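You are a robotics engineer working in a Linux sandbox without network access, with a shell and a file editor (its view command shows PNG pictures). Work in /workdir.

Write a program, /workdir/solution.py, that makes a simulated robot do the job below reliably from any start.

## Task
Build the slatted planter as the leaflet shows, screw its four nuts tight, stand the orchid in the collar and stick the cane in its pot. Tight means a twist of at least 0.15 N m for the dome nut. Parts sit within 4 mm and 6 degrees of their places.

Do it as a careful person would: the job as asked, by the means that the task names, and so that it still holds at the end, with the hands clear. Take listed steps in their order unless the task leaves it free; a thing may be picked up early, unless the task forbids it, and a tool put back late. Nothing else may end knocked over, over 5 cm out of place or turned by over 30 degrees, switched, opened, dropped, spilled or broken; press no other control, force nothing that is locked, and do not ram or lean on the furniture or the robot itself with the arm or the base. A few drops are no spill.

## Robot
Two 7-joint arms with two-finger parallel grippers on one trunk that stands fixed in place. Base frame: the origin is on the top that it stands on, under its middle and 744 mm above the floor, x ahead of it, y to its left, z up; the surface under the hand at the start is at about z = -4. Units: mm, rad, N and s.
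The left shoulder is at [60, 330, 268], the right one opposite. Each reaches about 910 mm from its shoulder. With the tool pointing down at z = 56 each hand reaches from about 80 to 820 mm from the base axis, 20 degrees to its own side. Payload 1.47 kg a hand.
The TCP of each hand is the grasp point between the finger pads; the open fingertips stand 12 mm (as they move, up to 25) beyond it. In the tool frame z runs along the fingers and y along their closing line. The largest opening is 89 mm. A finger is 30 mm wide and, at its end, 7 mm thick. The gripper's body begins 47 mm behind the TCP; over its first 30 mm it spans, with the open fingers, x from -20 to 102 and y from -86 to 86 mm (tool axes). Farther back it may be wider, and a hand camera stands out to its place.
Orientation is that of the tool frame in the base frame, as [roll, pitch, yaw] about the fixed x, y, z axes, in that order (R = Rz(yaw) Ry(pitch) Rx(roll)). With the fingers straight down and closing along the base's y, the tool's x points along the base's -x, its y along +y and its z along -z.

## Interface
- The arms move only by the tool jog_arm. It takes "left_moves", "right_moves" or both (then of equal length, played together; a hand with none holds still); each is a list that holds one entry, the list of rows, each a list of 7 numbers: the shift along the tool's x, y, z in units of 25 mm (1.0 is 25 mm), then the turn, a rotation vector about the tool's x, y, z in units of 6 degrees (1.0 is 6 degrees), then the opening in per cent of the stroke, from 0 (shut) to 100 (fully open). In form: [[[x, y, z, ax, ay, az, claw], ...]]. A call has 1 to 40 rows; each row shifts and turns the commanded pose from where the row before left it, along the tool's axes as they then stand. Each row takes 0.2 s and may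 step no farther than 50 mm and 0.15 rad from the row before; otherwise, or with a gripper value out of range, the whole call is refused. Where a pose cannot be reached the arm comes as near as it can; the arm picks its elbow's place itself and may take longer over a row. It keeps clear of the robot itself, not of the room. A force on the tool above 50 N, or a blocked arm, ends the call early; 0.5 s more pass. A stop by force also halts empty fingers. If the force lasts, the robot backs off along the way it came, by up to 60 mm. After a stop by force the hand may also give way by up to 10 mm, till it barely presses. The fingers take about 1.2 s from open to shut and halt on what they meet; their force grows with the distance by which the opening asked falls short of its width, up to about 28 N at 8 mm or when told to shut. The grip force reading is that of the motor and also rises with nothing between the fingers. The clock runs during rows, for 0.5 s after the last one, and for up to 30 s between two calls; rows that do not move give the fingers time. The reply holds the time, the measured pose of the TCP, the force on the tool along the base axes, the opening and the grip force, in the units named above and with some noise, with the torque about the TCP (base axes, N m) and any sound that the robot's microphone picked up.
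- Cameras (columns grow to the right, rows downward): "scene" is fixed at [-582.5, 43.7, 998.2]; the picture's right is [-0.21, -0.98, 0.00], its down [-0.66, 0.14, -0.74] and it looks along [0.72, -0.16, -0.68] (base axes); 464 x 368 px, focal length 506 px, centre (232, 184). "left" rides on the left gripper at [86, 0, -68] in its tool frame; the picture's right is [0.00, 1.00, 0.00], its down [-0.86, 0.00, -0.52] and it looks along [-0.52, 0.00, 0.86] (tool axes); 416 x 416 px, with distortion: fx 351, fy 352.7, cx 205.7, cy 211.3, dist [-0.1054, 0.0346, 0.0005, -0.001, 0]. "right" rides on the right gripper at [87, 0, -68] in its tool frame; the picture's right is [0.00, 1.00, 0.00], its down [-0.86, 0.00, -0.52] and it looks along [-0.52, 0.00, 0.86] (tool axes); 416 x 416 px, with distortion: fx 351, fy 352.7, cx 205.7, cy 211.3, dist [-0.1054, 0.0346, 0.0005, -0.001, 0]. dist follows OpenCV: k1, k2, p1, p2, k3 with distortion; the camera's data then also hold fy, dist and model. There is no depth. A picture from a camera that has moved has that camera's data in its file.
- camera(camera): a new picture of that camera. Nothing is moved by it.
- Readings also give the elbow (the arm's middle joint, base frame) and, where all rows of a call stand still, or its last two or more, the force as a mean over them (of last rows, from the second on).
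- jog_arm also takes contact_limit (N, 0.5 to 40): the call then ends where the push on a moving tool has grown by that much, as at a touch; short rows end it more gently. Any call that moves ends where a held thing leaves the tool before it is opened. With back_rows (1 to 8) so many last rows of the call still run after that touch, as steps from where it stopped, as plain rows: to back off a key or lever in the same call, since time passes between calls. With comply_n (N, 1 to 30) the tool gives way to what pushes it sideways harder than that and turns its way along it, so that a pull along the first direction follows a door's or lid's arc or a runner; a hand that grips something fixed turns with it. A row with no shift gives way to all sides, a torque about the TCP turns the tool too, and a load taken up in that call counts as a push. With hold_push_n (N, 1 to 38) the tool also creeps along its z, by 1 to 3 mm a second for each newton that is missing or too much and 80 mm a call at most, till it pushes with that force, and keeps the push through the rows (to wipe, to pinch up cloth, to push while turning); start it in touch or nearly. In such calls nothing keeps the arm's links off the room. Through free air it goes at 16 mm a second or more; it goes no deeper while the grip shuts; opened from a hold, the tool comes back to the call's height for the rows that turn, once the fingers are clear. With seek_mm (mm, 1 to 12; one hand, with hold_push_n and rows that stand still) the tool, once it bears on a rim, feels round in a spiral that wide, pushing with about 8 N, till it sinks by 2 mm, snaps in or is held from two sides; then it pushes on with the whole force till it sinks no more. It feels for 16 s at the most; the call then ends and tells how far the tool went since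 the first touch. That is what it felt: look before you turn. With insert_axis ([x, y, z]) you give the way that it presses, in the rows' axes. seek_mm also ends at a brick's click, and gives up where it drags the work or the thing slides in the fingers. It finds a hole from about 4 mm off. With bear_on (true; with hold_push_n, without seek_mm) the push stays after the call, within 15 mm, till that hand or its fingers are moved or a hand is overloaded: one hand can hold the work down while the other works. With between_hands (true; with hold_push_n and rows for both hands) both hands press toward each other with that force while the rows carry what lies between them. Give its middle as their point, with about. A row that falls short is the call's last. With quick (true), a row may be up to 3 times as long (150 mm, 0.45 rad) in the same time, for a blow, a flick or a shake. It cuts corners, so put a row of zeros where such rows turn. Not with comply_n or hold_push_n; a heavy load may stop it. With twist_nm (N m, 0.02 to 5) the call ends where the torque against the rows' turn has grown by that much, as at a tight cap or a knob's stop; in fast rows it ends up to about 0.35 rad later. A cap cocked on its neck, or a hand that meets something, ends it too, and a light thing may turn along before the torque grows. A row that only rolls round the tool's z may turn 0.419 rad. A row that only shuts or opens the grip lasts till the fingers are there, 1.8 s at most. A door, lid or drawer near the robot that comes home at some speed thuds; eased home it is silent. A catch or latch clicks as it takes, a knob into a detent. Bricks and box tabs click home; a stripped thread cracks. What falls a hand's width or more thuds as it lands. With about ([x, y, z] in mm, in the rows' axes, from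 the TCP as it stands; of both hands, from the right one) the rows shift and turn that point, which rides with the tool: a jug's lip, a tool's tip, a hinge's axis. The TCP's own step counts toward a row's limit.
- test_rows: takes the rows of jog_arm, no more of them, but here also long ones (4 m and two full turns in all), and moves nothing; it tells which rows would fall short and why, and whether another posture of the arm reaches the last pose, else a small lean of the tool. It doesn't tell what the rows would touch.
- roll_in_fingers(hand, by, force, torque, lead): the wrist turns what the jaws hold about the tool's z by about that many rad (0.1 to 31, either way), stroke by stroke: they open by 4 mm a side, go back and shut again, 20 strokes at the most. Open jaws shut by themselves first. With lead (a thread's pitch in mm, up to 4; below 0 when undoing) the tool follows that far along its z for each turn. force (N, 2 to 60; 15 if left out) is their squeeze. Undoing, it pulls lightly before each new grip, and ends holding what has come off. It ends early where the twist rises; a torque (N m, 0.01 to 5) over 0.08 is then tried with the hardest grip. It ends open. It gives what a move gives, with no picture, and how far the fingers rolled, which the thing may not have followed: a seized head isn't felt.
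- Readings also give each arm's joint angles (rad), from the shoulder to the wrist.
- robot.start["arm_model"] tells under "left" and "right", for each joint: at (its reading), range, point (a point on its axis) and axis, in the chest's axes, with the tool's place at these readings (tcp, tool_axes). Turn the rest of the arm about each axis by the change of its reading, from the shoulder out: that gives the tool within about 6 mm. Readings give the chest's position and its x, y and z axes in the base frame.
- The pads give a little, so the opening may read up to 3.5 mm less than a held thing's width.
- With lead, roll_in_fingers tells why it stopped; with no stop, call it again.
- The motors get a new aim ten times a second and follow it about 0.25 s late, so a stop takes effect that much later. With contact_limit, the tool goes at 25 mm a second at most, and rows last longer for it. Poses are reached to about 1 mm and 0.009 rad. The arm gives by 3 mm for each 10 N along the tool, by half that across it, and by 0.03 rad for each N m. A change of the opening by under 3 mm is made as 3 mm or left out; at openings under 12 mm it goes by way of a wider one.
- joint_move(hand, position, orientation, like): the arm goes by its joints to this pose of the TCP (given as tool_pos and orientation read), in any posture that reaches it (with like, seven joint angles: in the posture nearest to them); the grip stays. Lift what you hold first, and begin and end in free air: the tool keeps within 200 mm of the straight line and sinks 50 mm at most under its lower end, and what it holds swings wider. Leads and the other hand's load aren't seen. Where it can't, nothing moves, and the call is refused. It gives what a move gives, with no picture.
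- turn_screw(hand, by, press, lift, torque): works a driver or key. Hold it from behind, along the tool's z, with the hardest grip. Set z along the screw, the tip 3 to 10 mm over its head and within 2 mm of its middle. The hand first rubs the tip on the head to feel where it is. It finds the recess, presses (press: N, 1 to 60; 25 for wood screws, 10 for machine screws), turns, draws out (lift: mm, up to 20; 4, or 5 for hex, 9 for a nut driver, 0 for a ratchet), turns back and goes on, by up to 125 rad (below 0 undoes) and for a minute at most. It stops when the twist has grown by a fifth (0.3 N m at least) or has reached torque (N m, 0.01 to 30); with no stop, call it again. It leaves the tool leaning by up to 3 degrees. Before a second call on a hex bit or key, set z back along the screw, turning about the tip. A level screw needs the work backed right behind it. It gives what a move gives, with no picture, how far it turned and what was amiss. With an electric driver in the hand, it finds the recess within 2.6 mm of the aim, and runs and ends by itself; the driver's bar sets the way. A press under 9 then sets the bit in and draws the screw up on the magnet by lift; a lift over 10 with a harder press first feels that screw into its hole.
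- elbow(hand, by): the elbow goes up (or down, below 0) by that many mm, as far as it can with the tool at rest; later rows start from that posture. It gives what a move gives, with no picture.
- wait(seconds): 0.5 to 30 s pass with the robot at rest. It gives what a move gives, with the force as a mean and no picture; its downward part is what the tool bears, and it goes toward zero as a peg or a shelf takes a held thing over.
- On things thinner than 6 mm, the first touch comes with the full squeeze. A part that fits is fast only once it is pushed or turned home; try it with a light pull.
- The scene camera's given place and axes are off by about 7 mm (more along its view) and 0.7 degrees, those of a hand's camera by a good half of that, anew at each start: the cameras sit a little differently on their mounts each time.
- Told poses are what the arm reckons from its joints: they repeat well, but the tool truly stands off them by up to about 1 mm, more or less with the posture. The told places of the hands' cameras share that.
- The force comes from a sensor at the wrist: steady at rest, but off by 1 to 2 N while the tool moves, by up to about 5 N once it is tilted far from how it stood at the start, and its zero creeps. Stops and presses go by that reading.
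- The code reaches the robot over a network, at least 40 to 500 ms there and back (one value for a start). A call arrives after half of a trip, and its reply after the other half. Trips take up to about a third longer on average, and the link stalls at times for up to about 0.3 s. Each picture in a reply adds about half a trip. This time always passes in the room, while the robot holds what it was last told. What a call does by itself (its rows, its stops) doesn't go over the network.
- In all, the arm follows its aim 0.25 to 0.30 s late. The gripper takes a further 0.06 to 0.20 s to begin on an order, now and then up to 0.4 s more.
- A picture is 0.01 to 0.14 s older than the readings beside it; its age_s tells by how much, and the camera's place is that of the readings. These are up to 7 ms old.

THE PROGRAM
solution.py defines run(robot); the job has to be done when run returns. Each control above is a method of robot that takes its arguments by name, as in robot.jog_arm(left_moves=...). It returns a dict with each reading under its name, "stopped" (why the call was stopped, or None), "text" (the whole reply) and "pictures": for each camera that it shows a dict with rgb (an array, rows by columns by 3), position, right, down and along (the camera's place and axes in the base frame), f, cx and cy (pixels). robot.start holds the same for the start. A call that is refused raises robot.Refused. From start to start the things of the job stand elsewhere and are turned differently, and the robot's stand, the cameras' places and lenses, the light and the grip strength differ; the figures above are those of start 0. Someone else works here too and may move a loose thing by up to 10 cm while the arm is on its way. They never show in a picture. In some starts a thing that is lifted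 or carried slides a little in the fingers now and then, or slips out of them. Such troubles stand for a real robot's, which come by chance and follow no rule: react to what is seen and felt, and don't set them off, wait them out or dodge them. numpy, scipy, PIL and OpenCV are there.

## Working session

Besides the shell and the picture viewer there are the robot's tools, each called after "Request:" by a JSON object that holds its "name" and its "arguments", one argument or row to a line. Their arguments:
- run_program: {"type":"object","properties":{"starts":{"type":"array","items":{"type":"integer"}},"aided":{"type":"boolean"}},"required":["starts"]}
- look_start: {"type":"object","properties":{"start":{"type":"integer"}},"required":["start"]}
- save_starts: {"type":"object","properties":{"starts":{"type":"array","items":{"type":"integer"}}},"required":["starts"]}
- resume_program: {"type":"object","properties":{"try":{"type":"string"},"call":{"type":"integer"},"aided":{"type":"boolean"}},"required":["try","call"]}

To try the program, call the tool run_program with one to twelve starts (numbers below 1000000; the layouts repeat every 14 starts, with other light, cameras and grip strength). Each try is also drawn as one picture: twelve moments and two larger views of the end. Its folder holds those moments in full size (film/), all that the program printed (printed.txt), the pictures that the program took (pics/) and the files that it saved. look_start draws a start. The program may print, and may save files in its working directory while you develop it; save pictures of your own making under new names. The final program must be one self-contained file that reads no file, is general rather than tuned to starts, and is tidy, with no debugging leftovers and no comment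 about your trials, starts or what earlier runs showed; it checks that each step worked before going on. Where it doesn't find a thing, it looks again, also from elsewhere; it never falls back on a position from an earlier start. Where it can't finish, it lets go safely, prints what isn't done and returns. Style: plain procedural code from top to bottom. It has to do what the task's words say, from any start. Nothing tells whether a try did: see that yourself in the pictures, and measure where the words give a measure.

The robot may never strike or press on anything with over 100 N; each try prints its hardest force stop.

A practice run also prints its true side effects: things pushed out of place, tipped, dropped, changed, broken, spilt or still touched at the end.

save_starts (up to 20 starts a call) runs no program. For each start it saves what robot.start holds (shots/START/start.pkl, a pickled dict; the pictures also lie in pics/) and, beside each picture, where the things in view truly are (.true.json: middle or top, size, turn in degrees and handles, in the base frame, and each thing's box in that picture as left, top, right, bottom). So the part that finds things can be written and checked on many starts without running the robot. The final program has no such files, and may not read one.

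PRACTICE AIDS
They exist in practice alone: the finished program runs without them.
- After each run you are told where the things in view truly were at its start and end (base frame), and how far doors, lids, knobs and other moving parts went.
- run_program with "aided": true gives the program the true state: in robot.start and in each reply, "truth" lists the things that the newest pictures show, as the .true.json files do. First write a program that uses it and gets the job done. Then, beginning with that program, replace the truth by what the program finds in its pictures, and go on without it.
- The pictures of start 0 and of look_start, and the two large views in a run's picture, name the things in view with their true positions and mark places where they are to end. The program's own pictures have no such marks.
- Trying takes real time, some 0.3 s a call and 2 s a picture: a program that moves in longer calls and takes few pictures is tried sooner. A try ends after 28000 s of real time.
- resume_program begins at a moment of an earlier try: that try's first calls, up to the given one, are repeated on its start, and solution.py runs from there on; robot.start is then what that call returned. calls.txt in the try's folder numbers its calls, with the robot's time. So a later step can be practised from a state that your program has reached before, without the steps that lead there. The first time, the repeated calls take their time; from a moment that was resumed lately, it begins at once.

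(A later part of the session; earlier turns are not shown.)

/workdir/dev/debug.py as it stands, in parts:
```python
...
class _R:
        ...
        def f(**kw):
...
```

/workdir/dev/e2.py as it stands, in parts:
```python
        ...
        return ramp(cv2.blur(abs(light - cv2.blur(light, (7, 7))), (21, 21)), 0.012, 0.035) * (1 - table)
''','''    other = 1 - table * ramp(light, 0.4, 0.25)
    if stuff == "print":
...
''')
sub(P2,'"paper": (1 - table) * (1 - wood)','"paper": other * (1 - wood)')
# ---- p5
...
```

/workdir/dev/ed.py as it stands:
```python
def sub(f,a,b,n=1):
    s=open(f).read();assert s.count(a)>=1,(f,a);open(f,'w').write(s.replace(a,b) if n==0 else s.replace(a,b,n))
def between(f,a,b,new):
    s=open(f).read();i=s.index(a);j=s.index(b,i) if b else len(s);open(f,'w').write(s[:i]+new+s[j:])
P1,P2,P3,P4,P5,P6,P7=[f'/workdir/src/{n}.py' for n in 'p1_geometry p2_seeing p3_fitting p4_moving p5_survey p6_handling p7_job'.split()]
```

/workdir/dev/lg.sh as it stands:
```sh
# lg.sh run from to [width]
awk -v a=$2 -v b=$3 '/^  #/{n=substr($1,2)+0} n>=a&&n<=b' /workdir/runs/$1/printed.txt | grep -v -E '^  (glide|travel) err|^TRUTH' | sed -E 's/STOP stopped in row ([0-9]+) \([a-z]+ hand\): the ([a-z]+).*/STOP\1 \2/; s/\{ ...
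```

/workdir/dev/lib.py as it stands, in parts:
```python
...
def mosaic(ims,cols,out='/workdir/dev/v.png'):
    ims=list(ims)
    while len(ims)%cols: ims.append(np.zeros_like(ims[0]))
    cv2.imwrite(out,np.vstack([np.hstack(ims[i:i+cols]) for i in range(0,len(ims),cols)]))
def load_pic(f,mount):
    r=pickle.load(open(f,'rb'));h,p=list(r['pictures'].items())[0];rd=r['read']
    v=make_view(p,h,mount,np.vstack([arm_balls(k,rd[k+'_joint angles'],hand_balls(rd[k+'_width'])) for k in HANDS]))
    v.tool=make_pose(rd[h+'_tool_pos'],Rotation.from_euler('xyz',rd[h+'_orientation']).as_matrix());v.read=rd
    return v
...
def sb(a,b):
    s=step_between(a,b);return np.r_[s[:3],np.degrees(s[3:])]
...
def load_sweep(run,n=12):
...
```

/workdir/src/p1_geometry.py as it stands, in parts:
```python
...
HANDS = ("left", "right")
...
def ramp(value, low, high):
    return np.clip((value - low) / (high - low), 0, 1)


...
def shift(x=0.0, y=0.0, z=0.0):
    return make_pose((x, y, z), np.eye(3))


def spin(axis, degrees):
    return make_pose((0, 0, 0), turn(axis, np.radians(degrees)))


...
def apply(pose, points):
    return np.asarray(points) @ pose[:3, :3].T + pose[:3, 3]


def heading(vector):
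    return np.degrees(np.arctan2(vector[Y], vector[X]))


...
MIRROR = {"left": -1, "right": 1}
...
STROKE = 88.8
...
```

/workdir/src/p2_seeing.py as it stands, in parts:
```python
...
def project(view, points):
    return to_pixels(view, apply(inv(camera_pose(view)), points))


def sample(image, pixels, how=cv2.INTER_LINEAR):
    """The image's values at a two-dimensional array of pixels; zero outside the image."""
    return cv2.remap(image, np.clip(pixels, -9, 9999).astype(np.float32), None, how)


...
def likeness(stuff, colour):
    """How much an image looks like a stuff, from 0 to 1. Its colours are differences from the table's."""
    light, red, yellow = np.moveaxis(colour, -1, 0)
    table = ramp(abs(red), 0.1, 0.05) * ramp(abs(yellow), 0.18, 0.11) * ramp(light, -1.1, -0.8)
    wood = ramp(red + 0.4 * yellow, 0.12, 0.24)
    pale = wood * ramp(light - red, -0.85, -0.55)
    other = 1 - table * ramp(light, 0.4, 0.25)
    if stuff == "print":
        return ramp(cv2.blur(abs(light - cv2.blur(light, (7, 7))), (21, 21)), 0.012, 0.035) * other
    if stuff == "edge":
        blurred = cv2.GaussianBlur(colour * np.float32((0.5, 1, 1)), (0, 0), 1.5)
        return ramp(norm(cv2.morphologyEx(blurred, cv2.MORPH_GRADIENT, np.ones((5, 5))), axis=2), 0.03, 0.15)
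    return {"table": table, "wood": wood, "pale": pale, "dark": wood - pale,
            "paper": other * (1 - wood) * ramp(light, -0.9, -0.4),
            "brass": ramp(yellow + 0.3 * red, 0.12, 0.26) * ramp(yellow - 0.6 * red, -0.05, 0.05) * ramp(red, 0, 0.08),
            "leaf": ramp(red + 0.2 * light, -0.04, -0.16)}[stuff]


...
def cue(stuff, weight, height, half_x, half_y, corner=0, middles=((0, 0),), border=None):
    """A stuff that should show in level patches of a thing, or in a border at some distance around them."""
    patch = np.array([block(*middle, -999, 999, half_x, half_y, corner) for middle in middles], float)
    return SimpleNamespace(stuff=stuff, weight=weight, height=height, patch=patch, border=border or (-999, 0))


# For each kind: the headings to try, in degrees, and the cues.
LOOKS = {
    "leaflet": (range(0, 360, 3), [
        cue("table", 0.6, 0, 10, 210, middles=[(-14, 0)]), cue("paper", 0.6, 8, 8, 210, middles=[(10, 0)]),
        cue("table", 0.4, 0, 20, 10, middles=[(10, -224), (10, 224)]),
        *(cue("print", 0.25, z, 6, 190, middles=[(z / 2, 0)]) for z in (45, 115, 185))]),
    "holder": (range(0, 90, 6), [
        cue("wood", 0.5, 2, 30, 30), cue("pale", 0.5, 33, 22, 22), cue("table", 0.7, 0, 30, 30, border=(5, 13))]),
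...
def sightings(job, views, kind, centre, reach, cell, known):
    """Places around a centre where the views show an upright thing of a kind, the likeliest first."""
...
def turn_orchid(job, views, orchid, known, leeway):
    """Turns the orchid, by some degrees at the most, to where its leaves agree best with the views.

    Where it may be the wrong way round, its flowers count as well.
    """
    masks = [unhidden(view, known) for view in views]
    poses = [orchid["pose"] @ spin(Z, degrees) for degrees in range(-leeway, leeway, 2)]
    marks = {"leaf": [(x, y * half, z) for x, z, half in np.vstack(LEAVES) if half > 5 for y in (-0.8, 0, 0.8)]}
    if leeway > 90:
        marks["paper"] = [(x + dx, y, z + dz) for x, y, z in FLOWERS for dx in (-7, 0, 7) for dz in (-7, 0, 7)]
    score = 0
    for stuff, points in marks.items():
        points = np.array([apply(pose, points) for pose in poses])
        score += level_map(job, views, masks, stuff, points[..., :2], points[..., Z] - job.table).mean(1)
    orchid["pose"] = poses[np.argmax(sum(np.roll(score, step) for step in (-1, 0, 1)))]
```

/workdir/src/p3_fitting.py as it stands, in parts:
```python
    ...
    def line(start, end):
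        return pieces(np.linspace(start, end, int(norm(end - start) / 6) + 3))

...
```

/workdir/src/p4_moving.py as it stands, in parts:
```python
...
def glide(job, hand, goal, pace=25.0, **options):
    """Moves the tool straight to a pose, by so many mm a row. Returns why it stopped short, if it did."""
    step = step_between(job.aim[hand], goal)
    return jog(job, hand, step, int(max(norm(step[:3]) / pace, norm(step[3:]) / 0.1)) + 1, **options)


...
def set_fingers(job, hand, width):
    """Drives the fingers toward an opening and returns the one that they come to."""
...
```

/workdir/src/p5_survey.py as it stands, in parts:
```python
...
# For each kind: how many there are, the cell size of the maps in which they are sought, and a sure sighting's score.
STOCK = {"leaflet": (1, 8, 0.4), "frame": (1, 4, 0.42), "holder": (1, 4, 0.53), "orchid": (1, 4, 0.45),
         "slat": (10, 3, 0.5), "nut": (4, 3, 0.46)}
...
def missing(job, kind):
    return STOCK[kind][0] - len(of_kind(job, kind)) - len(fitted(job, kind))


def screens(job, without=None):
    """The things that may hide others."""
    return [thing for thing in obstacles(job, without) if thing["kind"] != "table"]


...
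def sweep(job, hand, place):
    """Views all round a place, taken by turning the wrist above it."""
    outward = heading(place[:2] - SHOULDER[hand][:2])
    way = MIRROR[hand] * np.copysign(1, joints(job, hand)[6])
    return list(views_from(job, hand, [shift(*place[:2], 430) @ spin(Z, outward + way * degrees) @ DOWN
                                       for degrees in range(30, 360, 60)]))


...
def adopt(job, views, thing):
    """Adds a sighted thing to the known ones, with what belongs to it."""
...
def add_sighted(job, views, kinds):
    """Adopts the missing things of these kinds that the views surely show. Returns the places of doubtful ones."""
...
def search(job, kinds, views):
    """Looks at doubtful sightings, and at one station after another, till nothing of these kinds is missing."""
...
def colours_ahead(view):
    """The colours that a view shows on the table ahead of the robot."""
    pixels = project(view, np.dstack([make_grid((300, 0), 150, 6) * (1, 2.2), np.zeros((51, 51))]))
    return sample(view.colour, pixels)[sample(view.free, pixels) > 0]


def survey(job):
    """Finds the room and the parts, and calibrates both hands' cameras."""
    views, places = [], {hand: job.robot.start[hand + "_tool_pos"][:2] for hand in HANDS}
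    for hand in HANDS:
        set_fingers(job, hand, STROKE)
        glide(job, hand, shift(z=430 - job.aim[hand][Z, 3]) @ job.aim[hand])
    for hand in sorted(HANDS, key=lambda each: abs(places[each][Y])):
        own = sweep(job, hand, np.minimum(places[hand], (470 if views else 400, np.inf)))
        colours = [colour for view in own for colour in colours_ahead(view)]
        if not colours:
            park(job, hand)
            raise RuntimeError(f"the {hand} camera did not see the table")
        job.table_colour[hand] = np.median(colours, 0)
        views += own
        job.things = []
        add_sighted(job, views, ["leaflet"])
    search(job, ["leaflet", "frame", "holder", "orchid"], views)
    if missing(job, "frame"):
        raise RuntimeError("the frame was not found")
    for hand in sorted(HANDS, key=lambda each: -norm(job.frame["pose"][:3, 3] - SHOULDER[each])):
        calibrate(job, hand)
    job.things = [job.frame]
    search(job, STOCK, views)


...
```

View /workdir/dev/v.png

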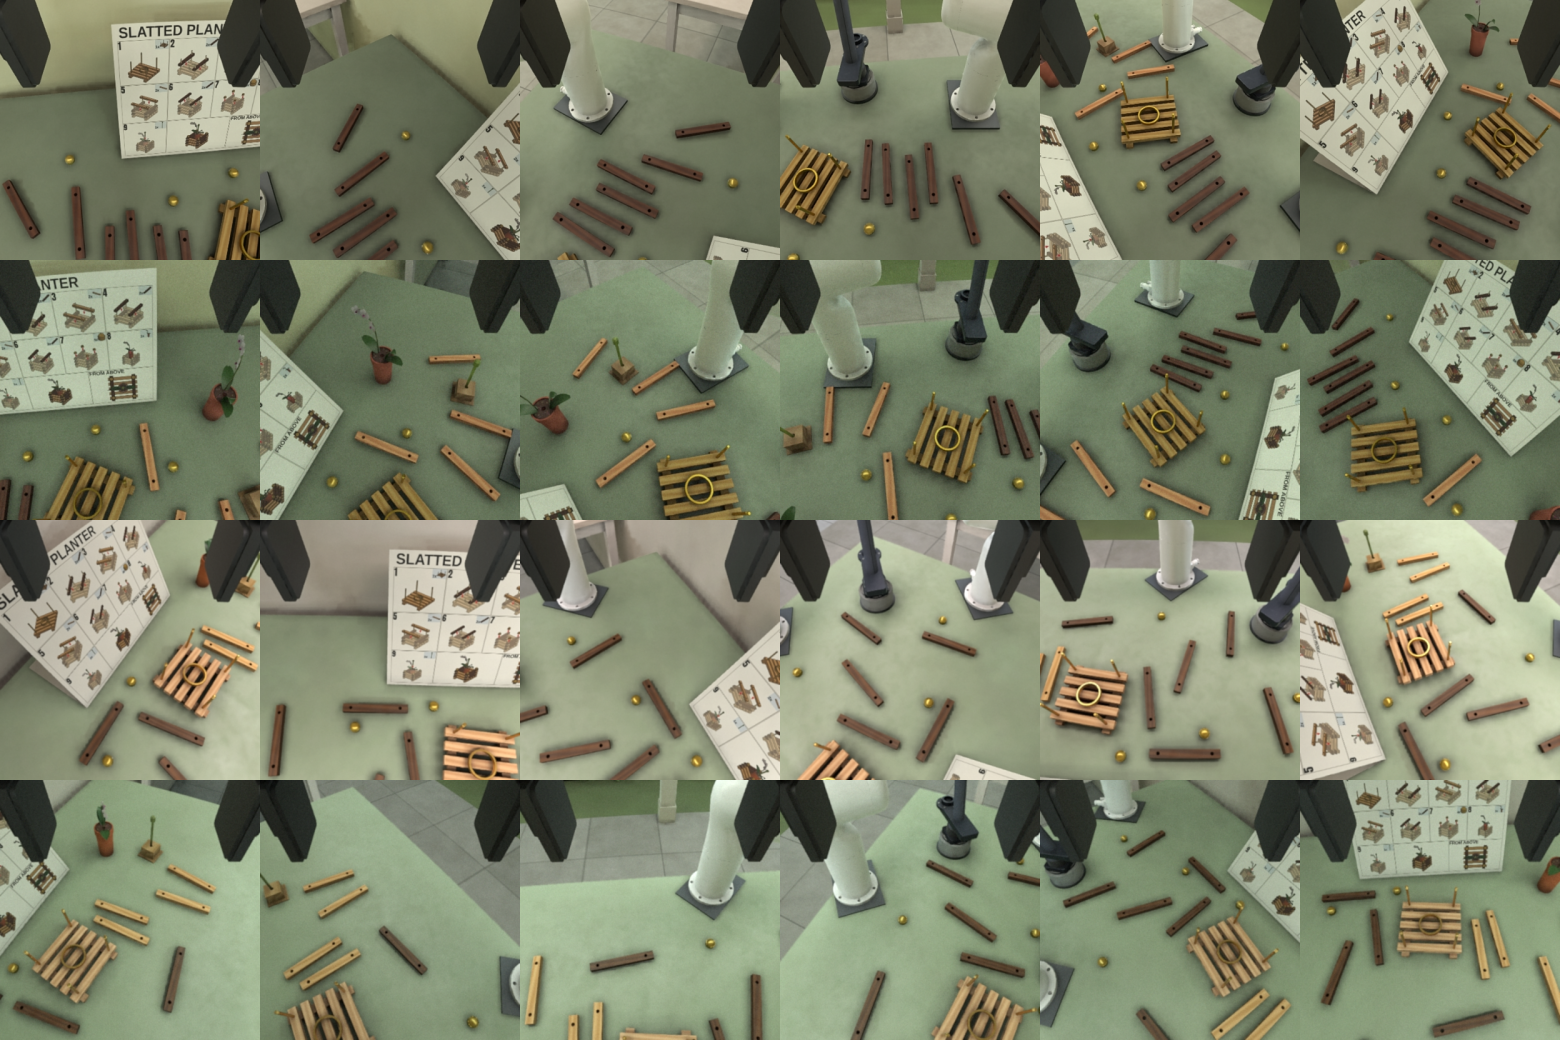

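```bash
cd /workdir/dev; cat > t54.py <<'E'
from lib import *
ims=[]
for run in ('020_start26','023_start45','023_start47','020_start37'):
    job,views,things=load_sweep(run);L=[t for t in things if t['kind']=='leaflet'][0]
    ys,ss=np.meshgrid(np.arange(230,-230,-1.),np.arange(320,-10,-1.))
    P=apply(L['pose']@spin(Y,30),np.dstack([0*ys,ys,ss]))
    W=[sample(v.free,project(v,P))[...,None]*1. for v in views]
    im=(sum(sample(v.lens['rgb'],project(v,P))*w for v,w in zip(views,W))/(sum(W)+1e-6)).astype(np.uint8)
    im=cv2.resize(im,None,fx=1.5,fy=1.5)
    for y in range(-200,201,50): cv2.putText(im,str(y),(int((230-y)*1.5)-12,12),0,.4,(255,0,0));cv2.line(im,(int((230-y)*1.5),14),(int((230-y)*1.5),22),(255,0,0))
    for s in range(0,301,25): cv2.putText(im,str(s),(0,int((320-s)*1.5)+4),0,.4,(255,0,0))
    ims.append(im[...,::-1])
mosaic(ims,2)
E
python3 t54.py
```

```text
(no output)
```

View /workdir/dev/v.png

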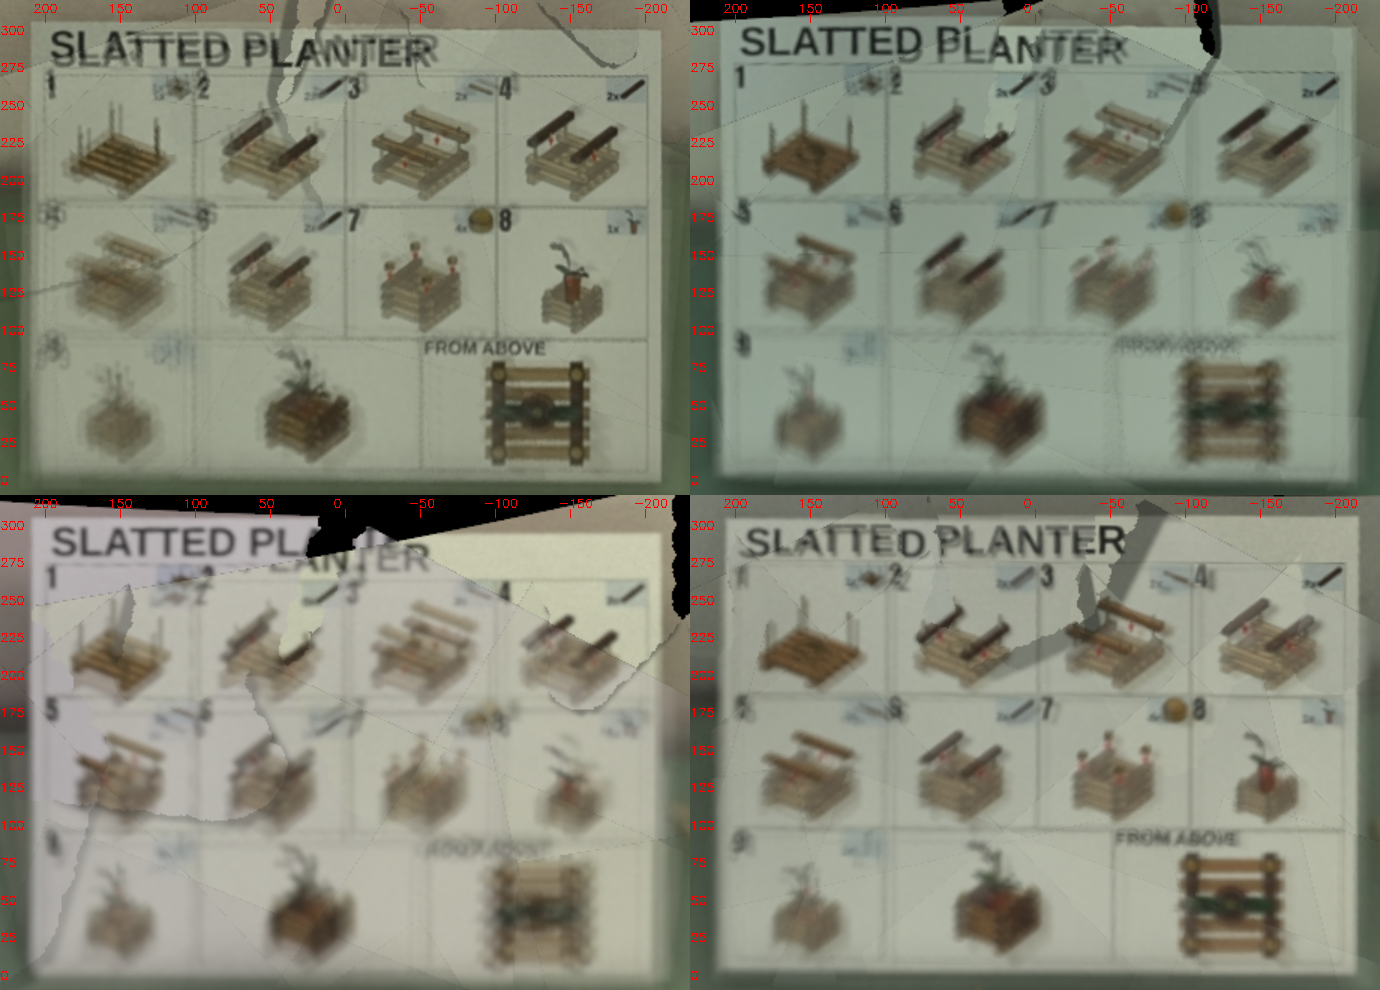

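```bash
cd /workdir/dev; cat > e7.py <<'E'
from ed import *
between(P2,'    other = 1 - table * ramp','    if stuff == "edge":','''    if stuff in ("ink", "bare"):
        darker = cv2.morphologyEx(cv2.GaussianBlur(light, (0, 0), 2), cv2.MORPH_BLACKHAT, np.ones((61, 61)))
        return ramp(darker, 0.12, 0.3) if stuff == "ink" else ramp(darker, 0.3, 0.12)
''')
sub(P2,'"paper": other * (1 - wood)','"petal": (1 - table) * (1 - wood)')
sub(P2,'marks["paper"]','marks["petal"]')
between(P2,'        cue("table", 0.6, 0, 10, 210','    "holder": (range','''        cue(stuff, weight, z, 4, half, middles=[(0.577 * z, y) for y in places])
        for z, weight, pictures, spaces in PRINT for stuff, half, places in (("ink", 14, pictures), ("bare", 6, spaces))]),
''')
sub(P2,'# For each kind: the headings to try','''# The leaflet's rows: their height and weight, and the places of their pictures and of the spaces between these.
PRINT = [(31, 0.45, (152, 24, -128), (95, 80, -35, -50, -65, -185)),
         (108, 0.4, (150, 50, -50, -150), (100, 0, -100)), (184, 0.25, (150, 50, -50, -150), (100, 0, -100))]
# For each kind: the headings to try''')
E
python3 e7.py; cat > t52.py <<'E'
from lib import *
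def sweep_of(d):
    fs=sorted(glob.glob(d+'/v*.pkl'))[:12]
    job=SimpleNamespace(table=-4.,mount={h:np.zeros(6) for h in HANDS},table_colour={},things=[],built=[])
    views=[load_pic(f,np.zeros(6)) for f in fs]
    for h in {v.hand for v in views}: job.table_colour[h]=np.median([c for v in views if v.hand==h for c in colours_ahead(v)],0)
    return job,views
if __name__=='__main__':
  for d in sorted(glob.glob('/workdir/runs/02[03]_start*'))+list(range(14)):
    if isinstance(d,int):
        try: job,views,T=load_sweep(str(d))
        except Exception: continue
    else: job,views=sweep_of(d)
    o=[]
    for vs in (views[:6],views):
        s=sightings(job,vs,'leaflet',np.array([250,0]),950,8,screens(job))
        o.append(' '.join('%.2f(%d,%d,%d)'%(t['score'],*t['pose'][:2,3],heading(t['pose'][:3,0])) for t in s[:2]))
    if s:
        adopt(job,views,s[0]);w=job.things[0];o.append('sharp (%d,%d,%.0f) wall %s'%(*s[0]['pose'][:2,3],heading(s[0]['pose'][:3,0]),sb(s[0]['pose'],w['pose'])[[0,5]].round()))
    print(str(d)[-2:],' | '.join(o),flush=True)
E
python3 t52.py
```

```text
26 0.93(506,-24,3) 0.47(370,-248,-114) | 0.96(506,-24,3) 0.39(410,296,168) | sharp (509,-26,5) wall [234.   0.]
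27 0.97(530,240,3) 0.51(778,256,-99) | 0.95(530,240,3) 0.41(522,352,3) | sharp (531,242,3) wall [242.  -1.]
28 0.98(618,-48,45) 0.56(594,-376,174) | 0.97(618,-48,45) 0.44(874,192,-105) | sharp (620,-48,45) wall [214.   1.]
29 0.97(514,-232,0) 0.55(730,-432,177) | 0.93(514,-232,-3) 0.42(522,-128,0) | sharp (513,-233,-2) wall [234.  -4.]
31 0.97(570,-104,-12) 0.51(762,-200,-162) | 0.94(570,-96,-12) 0.41(554,-216,-5) | sharp (567,-101,-12) wall [222.   3.]
32 0.75(522,320,99) 0.49(562,200,-50) | 0.88(522,320,96) 0.51(402,312,93) | sharp (516,320,96) wall [222.   0.]
34 0.95(466,-344,-12) 0.51(178,-336,-50) | 0.94(466,-336,-12) 0.45(482,-224,-12) | sharp (469,-330,-11) wall [246.  -2.]
35 0.99(522,-160,-9) 0.50(794,-64,-126) | 0.96(522,-160,-9) 0.49(506,-264,-12) | sharp (525,-158,-10) wall [230.   2.]
36 0.97(586,-72,-3) 0.53(890,-104,-177) | 0.98(586,-72,-3) 0.44(570,88,14) | sharp (588,-70,-1) wall [210.   1.]
37 0.95(530,-56,3) 0.55(538,-168,3) | 0.96(530,-56,3) 0.54(538,-168,6) | sharp (533,-53,2) wall [234.   2.]
38 0.92(522,-192,3) 0.56(530,-88,81) | 0.91(530,-192,3) 0.44(530,-112,96) | sharp (530,-193,2) wall [270.  -3.]
39 0.92(538,-264,-3) 0.50(738,-16,153) | 0.94(538,-264,-3) 0.37(538,-152,75) | sharp (536,-262,-3) wall [238.  -1.]
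40 0.96(506,-24,3) 0.48(850,56,-129) | 0.95(506,-32,6) 0.41(730,168,-72) | sharp (508,-24,5) wall [258.   2.]
41 0.96(530,240,3) 0.53(770,248,-96) | 0.97(530,240,3) 0.43(522,352,0) | sharp (531,242,2) wall [242.  -0.]
42 0.97(618,-48,45) 0.55(594,-368,174) | 0.97(618,-48,45) 0.42(218,-80,-93) | sharp (622,-51,45) wall [210.  -0.]
43 0.96(514,-232,0) 0.53(730,-440,177) | 0.97(514,-232,0) 0.54(514,-120,-3) | sharp (515,-232,-1) wall [237.  -4.]
44 0.97(546,-160,0) 0.61(546,-272,3) | 0.96(546,-152,0) 0.42(770,-48,180) | sharp (548,-154,-1) wall [250.   1.]
45 0.99(570,-104,-12) 0.48(770,-208,-165) | 0.99(570,-104,-12) 0.42(554,-224,-5) | sharp (572,-102,-12) wall [218.   2.]
46 0.67(522,304,99) 0.51(554,184,-54) | 0.95(514,312,96) 0.44(410,304,96) | sharp (519,316,97) wall [218.   1.]
47 0.96(602,-136,3) 0.54(594,-8,-14) | 0.94(602,-136,6) 0.43(858,-104,-93) | sharp (599,-135,4) wall [202.  -1.]
48 0.94(466,-328,-12) 0.50(282,-448,14) | 0.94(474,-336,-9) 0.40(458,-448,-5) | sharp (471,-331,-11) wall [234.  -3.]
49 0.98(522,-168,-9) 0.50(226,-296,12) | 0.94(522,-160,-12) 0.43(546,-48,-12) | sharp (526,-158,-10) wall [238.   2.]
50 0.98(586,-64,-3) 0.49(898,-96,-177) | 0.98(594,-72,0) 0.46(594,48,-5) | sharp (593,-68,-1) wall [214.   1.]
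52 0.96(530,-192,0) 0.49(450,-296,48) | 0.94(530,-192,3) 0.42(442,88,156) | sharp (532,-193,2) wall [254.  -3.]
0 0.91(618,-48,45) 0.57(818,192,-93) | 0.94(618,-48,45) 0.45(706,-120,48) | sharp (618,-50,45) wall [210.   1.]
1 0.92(474,-184,-3) 0.54(282,-400,129) | 0.89(474,-184,0) 0.45(474,-72,-3) | sharp (471,-180,-2) wall [254.  -3.]
2 0.98(546,-152,0) 0.56(546,-264,3) | 0.97(546,-152,0) 0.47(546,-264,3) | sharp (545,-150,-1) wall [250.   2.]
3 0.98(618,192,-12) 0.59(874,168,-105) | 0.98(618,192,-12) 0.42(642,304,-14) | sharp (620,193,-12) wall [222.   2.]
4 0.65(530,320,99) 0.56(578,200,-54) | 0.95(522,320,96) 0.53(410,304,96) | sharp (518,319,97) wall [226.   0.]
5 0.88(602,-128,6) 0.47(586,-8,-12) | 0.92(602,-128,6) 0.49(626,-248,12) | sharp (603,-130,5) wall [198.   0.]
6 0.98(474,-336,-9) 0.48(298,-464,14) | 0.97(474,-328,-12) 0.45(490,-224,-12) | sharp (472,-331,-11) wall [222.  -2.]
7 0.98(522,-160,-9) 0.50(522,8,9) | 0.95(522,-160,-9) 0.42(522,8,6) | sharp (524,-155,-10) wall [250.   2.]
8 0.99(594,-72,0) 0.50(538,192,26) | 0.98(594,-72,0) 0.44(570,96,14) | sharp (591,-69,-1) wall [214.   2.]
9 0.98(530,-56,0) 0.55(538,-168,3) | 0.98(530,-56,3) 0.51(538,-168,6) | sharp (531,-52,2) wall [234.   1.]
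10 0.97(530,-184,3) 0.48(442,96,156) | 0.99(530,-192,3) 0.43(442,96,156) | sharp (531,-190,2) wall [246.  -2.]
11 0.88(538,-280,-3) 0.55(754,-32,153) | 0.94(538,-272,-3) 0.40(746,-32,150) | sharp (538,-269,-3) wall [246.  -2.]
12 0.98(514,-24,6) 0.51(610,248,-66) | 0.94(506,-24,3) | sharp (510,-26,5) wall [238.   1.]
13 0.87(530,240,3) 0.49(778,248,-99) | 0.93(530,240,3) 0.43(530,368,81) | sharp (535,243,3) wall [238.  -1.]
```

```bash
cd /workdir/dev; cat > e8.py <<'E'
from ed import *
sub(P5,'"leaflet": (1, 8, 0.4)','"leaflet": (1, 8, 0.63)')
between(P5,'def survey(job):','    if missing(job, "frame"):','''def survey(job):
    """Finds the room and the parts, and calibrates both hands' cameras. Each new try looks from nearer the robot."""
    job.things, views, places = [], [], dict(job.lookouts)
    for hand in HANDS:
        job.lookouts[hand] = (places[hand] + (300, -200 * MIRROR[hand])) / 2
        set_fingers(job, hand, STROKE)
        glide(job, hand, shift(z=430 - job.aim[hand][Z, 3]) @ job.aim[hand])
    for hand in sorted(HANDS, key=lambda each: abs(places[each][Y])):
        own = sweep(job, hand, np.minimum(places[hand], (470 if views else 400, np.inf)))
        colours = [colour for view in own for colour in colours_ahead(view)]
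        if not colours:
            raise RuntimeError(f"the {hand} camera did not see the table")
        job.table_colour[hand] = np.median(colours, 0)
        views += own
        job.things = []
        add_sighted(job, views, ["leaflet"])
    if missing(job, "leaflet"):
        raise RuntimeError("the leaflet was not found")
    search(job, ["frame", "holder", "orchid"], views)
''')
sub(P7,'''    return job


def list_steps''','''    job.lookouts = {hand: job.aim[hand][:2, 3] for hand in HANDS}
    return job


def list_steps''')
E
python3 e8.py; ./lg.sh 023_start43 598 640 140 | sed -E 's/ oF.*q7 [-0-9.]+//'
```

```text
 #598 pic
 fit nut (502.9 -31.8 -2.2 h0.0 t0.0) d[ 3.95 -1.85 0.26 0. 0. -0. ] share 0.81
 #599 jog_a l [499.6 -29.5 110.4] F [1.1, 0.4, -1.1] w 36.3 0.0 
 #600 jog_a l [503.2 -31.8 55.2] F [1.0, 0.5, -0.9] w 36.3 0.1 
 #601 jog_a l [503.1 -31. 26.3] F [1.2, 0.6, -0.9] w 36.3 0.1 CL5 
 #602 jog_a l [503.2 -31. 26.3] F [1.3, 0.5, -0.7] w 23.6 20.9 
 #603 jog_a l [503.2 -31.3 71. ] F [1.1, 0.5, -1.3] w 23.6 20.8 
 #604 pic
 fit pivot (504.7 -32.3 45.3 h-0.0 t0.1) d[ 1.85 -0.14 0.02 0. 0. 0. ] share 0.69
 #605 joint l [ 481. -115.3 163.7] F [1.1, 0.5, -1.3] w 23.6 20.9 
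 #606 joint l [ 436.3 -191.2 158.2] F [1.3, 0.5, -1.0] w 23.6 20.5 
 #607 pic
 fit pivot (434.9 -189.6 132.5 h150.8 t0.3) d[ 0.31 0.24 0.02 0. -0. 0. ] share 0.76
 fit frame (358.4 -215.2 -2.8 h60.3 t0.0) d[-2.46 0.4 -0.52 0. -0.01 -0.77] share 0.80
 #608 jog_a l [ 433. -201.9 136.4] F [1.2, 0.6, -1.2] w 23.6 21.1 
 #609 jog_a l [ 433.5 -202.1 130.4] F [1.1, 0.1, 0.0] w 23.6 20.8 {'contact_limit': 2.5} STOP9 force
 #610 jog_a l [ 433.3 -201.9 134. ] F [1.4, 0.5, -1.4] w 23.6 21.2 
 #611 jog_a l [ 436. -195.6 134.9] F [1.0, 0.4, -1.4] w 23.6 20.9 CL4 
 #612 jog_a l [ 436.3 -194.7 131.8] F [0.9, 0.6, -0.3] w 23.6 21.4 {'contact_limit': 2.5} STOP6 force
 #613 pic
 fit pivot (435.1 -193.1 106.1 h150.2 t0.1) d[-0.01 -0.08 0.01 0. -0. -0. ] share 0.72
 #614 jog_a l [ 436.1 -195.5 143.4] F [1.1, 0.5, -1.2] w 23.6 21.3 
 #615 pic
 fit pivot (435.1 -193.6 117.7 h150.2 t0.5) d[-0.22 -0.15 0.01 0. -0. -0. ] share 0.75
 fit frame (358.2 -215.1 -3.1 h60.5 t0.0) d[-0.03 0.19 -0.34 0.01 -0.01 0.25] share 0.76
 fit frame (358.0 -215.0 -3.4 h60.5 t0.1) d[-0.05 0.42 -0.61 0.09 -0.11 0.25] share 0.78
 #616 jog_a l [ 431.4 -202. 135.4] F [1.2, 0.5, -1.2] w 23.6 21.2 
 #617 jog_a l [ 431.9 -202.6 129.4] F [0.9, -0.3, -0.2] w 23.6 21.0 {'contact_limit': 2.5} STOP8 force
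 #618 jog_a l [ 432.2 -201.7 133.5] F [1.1, 0.4, -1.4] w 23.6 20.8 
 #619 jog_a l [ 435. -193.9 133.5] F [1.2, 0.5, -1.4] w 23.6 21.2 CL4 
 #620 jog_a l [ 435.3 -194.4 131.8] F [1.1, 0.4, -0.3] w 23.6 20.7 {'contact_limit': 2.5} STOP4 force
 #621 pic
 fit pivot (434.5 -192.8 106.1 h150.7 t0.3) d[-0.13 -0.06 0.01 0. -0. 0. ] share 0.78
 #622 jog_a l [ 435. -194.5 143.8] F [1.1, 0.5, -1.4] w 23.6 21.1 
 #623 pic
 fit pivot (434.2 -192.7 118.1 h150.6 t0.4) d[-0.09 0.02 0.01 0. -0. 0. ] share 0.74
 fit frame (358.3 -215.0 -3.4 h60.7 t0.0) d[ 0.18 0.02 -0.3 0.01 -0.01 0.16] share 0.77
 fit frame (358.1 -214.9 -3.7 h60.7 t0.1) d[ 0.19 0.23 -0.54 0.09 -0.11 0.16] share 0.80
 #624 jog_a l [ 431.4 -201.2 135.5] F [1.2, 0.6, -1.3] w 23.6 21.2 
 #625 jog_a l [ 431.7 -201.7 129.6] F [1.2, 0.2, -1.2] w 23.6 20.5 {'contact_limit': 2.5} STOP8 force
 #626 jog_a l [ 431.6 -201.3 134.5] F [1.1, 0.5, -1.4] w 23.6 21.4 
 #627 jog_a l [ 435.7 -195.4 134.5] F [1.0, 0.6, -1.5] w 23.6 20.9 CL4 
 #628 jog_a l [ 435.7 -195.6 131.4] F [1.0, 0.6, -0.3] w 23.6 20.7 {'contact_limit': 2.5} STOP6 force
 #629 pic
 fit pivot (434.3 -193.6 105.8 h150.6 t0.3) d[ 0.68 0.06 0.02 -0. 0. -0. ] share 0.69
 #630 jog_a l [ 435.5 -195.2 143.5] F [1.1, 0.4, -1.4] w 23.6 20.3 
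 #631 pic
 fit pivot (434.4 -193.5 117.8 h150.6 t0.5) d[-0.17 -0.08 0.01 0. -0. -0. ] share 0.79
 fit frame (358.0 -214.7 -3.6 h60.9 t0.0) d[ 0.09 0.44 -0.13 0.01 -0.01 0.23] share 0.76
 fit frame (357.9 -214.6 -3.5 h60.9 t0.1) d[ 0.17 0.53 -0.12 0.08 -0.08 0.21] share 0.77
 sightings frame 0.36(360,-212,59)
 fit frame (358.0 -214.6 -3.5 h60.9 t0.1) d[-3.21 1.39 -0.95 0.07 -0.1 0.88] share 0.77
 sightings frame 0.36(360,-212,59)
 fit frame (358.0 -214.6 -3.5 h60.9 t0.1) d[-3.21 1.39 -0.95 0.07 -0.1 0.88] share 0.77
 #632 jog_a l [ 431.2 -200.5 134.8] F [1.3, 0.5, -1.3] w 23.6 21.2 
 #633 jog_a l [ 431.7 -201.5 129.3] F [0.9, -0.2, -0.4] w 23.6 20.6 {'contact_limit': 2.5} STOP8 force
 #634 jog_a l [ 431.9 -200.1 133.3] F [1.1, 0.5, -1.2] w 23.6 21.1 
 #635 jog_a l [ 435.7 -193.3 133.4] F [1.2, 0.4, -1.4] w 23.6 20.9 CL4 
 #636 jog_a l [ 435.8 -193.5 131.7] F [1.0, 0.7, -0.4] w 23.6 20.5 {'contact_limit': 2.5} STOP5 force
 #637 pic
 fit pivot (434.6 -191.7 106.1 h151.3 t0.3) d[-0.22 0.1 0. 0. -0. -0. ] share 0.77
 #638 jog_a l [ 435. -192.6 143.6] F [1.2, 0.7, -1.4] w 23.6 21.0 
 #639 pic
 fit pivot (433.9 -190.9 118.0 h151.3 t0.3) d[ 0.12 -0.09 0.01 0. -0. -0. ] share 0.76
 fit frame (357.8 -214.4 -3.5 h61.1 t0.0) d[ 0.12 0.25 0.07 0.01 -0. 0.16] share 0.75
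 fit frame (357.9 -214.3 -3.3 h61.0 t0.1) d[ 0.28 0.24 0.26 0.09 -0.12 0.1 ] share 0.78
 sightings frame 0.36(360,-212,59)
 fit frame (357.9 -214.3 -3.2 h61.0 t0.2) d[-3.1 1.11 -0.7 0.08 -0.13 1. ] share 0.77
 sightings frame 0.36(360,-212,59)
 fit frame (357.9 -214.3 -3.2 h61.0 t0.2) d[-3.1 1.11 -0.7 0.08 -0.13 1. ] share 0.77
 #640 jog_a l [ 431.7 -199.5 135.8] F [1.2, 0.6, -1.2] w 23.6 20.8 
```

```bash
cd /workdir/dev; for s in 41 43 44 46; do grep -n -B6 -A1 "^Trouble.*left the tool" ../runs/023_start$s/printed.txt | grep -E "#|NEWPOS|fit pivot" | sed -E 's/ +/ /g; s/ oF.*q7 [-0-9.]+//; s/ q \[[^]]*\]//' | cut -c1-130; echo; done; grep NEWPOS ../runs/023_start43/printed.txt | grep nut | head; grep NEWPOS ../runs/023_start41/printed.txt | head -4
```

```text
187- #65 147s jog_a l [326.2 369.9 22.6] F [1.2, -0.6, -0.1] w 31.8 0.0 q {'contact_limit': 5} 
189- #66 149s jog_a l [325.8 369.7 22.1] F [0.9, -0.7, 0.0] w 18.1 28.3 q 
190- #67 150s jog_a l [326. 370. 67.6] F [0.5, -0.8, -0.3] w 0.0 16.0 q STOP stopped in row 6 (left hand): the held thing left the
191- NEWPOS dark slat [333.0, 392.0, 1.0] -10.0 90 [148.0, 18.0, 14.0]
194- #68 152s jog_a l [326.1 369.8 67.6] F [0.7, -0.8, -0.2] w 88.8 0.0 q 

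374- #161 323s jog_a r [491.4 239.8 70.3] F [0.2, 0.0, -0.3] w 18.0 20.6 q 
376- #162 pic
377- fit pivot (491.0 240.2 45.2 h-73.5 t0.1) d[-0.9 -0.53 0.61 -0. 0.03 -0.04] share 1.00 [0.2s]
378- #163 326s joint r [506. 36. 178.] F [2.6, -2.1, 2.6] w 0.0 16.4 STOP stopped (right hand): the held thing left the tool; the 
379- NEWPOS dark slat [524.0, 57.0, 4.0] -156.0 0 [148.0, 18.0, 14.0]
381- #164 328s joint r [ 514.9 -468.4 330.7] F [0.0, 0.2, 0.3] w 0.0 15.9 
453- #208 419s jog_a r [312.4 180.6 70.4] F [0.1, -0.2, 0.0] w 18.0 21.5 q 
455- #209 pic
456- fit pivot (311.7 180.9 45.7 h169.8 t0.2) d[ 0.48 -0.33 -0.16 0.01 -0.21 -0.06] share 1.00 [0.1s]
457- #210 421s joint r [398. -9.8 141.8] F [2.1, -1.3, 0.6] w 0.0 15.0 STOP stopped (right hand): the held thing left the tool; th
458- NEWPOS dark slat [410.0, 19.0, 12.0] 174.0 36 [148.0, 18.0, 14.0]
460- #211 423s joint r [ 473. -443.6 295. ] F [-0.3, 0.0, 0.6] w 0.0 15.4 
846- #404 769s jog_a r [435.9 -2.7 25.6] F [0.2, 0.1, 0.4] w 22.0 21.3 q 
847- #405 771s jog_a r [435.6 -2.8 71.2] F [0.2, 0.1, -0.2] w 22.0 20.7 q 
849- #406 pic
850- fit pivot (435.8 -2.9 45.9 h-150.0 t0.0) d[-0.11 -0.09 -0. 0. 0. 0. ] share 0.92 [0.1s]
851- #407 773s joint r [ 445.8 -143.7 173.9] F [0.8, -0.8, 1.0] w 0.0 16.7 STOP stopped (right hand): the held thing left the tool
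853- #408 775s jog_a r [ 445. -142. 173.1] F [0.3, 0.0, 0.1] w 88.7 0.1 q 

326- #134 280s jog_a l [ 321.1 -285.6 64.1] F [-0.2, -0.4, -1.4] w 18.1 27.3 q 
328- #135 pic
329- fit pivot (320.9 -285.3 38.4 h31.7 t0.2) d[ 0.05 0.64 -0.12 0.01 -0.22 -0.08] share 1.00 [0.1s]
330- #136 282s joint l [ 308.6 -272.4 106.6] F [-0.3, -0.6, -0.8] w 0.0 21.6 STOP stopped (left hand): the held thing left the too
331- NEWPOS pale slat [333.0, -302.0, -1.0] 62.0 180 [148.0, 18.0, 14.0]
333- #137 285s jog_a l [ 308.4 -272.8 106.8] F [-0.3, -0.4, -1.0] w 88.8 0.1 q 

1867- fit pivot (604.2 -91.7 302.2 h149.5 t48.4) d[-0.27 -0.22 0.05 -0. -0.05 -0. ] share 0.90 [0.1s]
1868- fit pivot (602.8 -91.0 299.3 h149.5 t49.7) d[ 2.97 -0.08 -0.6 -0.08 1.27 -0. ] share 0.90 [0.1s]
1870- #923 1934s joint l [764.2 39.4 243.2] F [0.2, 0.5, -0.5] w 13.7 28.2 
1871- #924 1936s joint l [838.5 146.5 196.7] F [0.3, 3.8, 0.2] w 0.0 22.8 STOP stopped (left hand): the held thing left the tool; 
1872- NEWPOS orchid cane [933.0, 164.0, -1.0] -19.0 88 [14.0, 14.0, 130.0]
1874- #925 1939s joint l [644.1 384.9 445.4] F [-0.3, 0.3, -0.1] w 0.0 22.7 

  NEWPOS dome nut [382.0, -289.0, 102.0] -61.0 0 [23.0, 23.0, 18.0]
  NEWPOS dome nut [379.0, -292.0, 102.0] -61.0 0 [23.0, 23.0, 18.0]
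  NEWPOS dome nut [282.0, -236.0, 102.0] -113.0 0 [23.0, 23.0, 18.0]
  NEWPOS dome nut [383.0, -285.0, 102.0] -58.0 0 [23.0, 23.0, 18.0]
  NEWPOS pale slat [136.0, 67.0, -1.0] 13.0 0 [148.0, 18.0, 14.0]
  NEWPOS dark slat [333.0, 392.0, 1.0] -10.0 90 [148.0, 18.0, 14.0]
  NEWPOS dark slat [353.0, 303.0, 25.0] 178.0 0 [148.0, 18.0, 14.0]
  NEWPOS dark slat [350.0, 191.0, 25.0] 178.0 0 [148.0, 18.0, 14.0]
```

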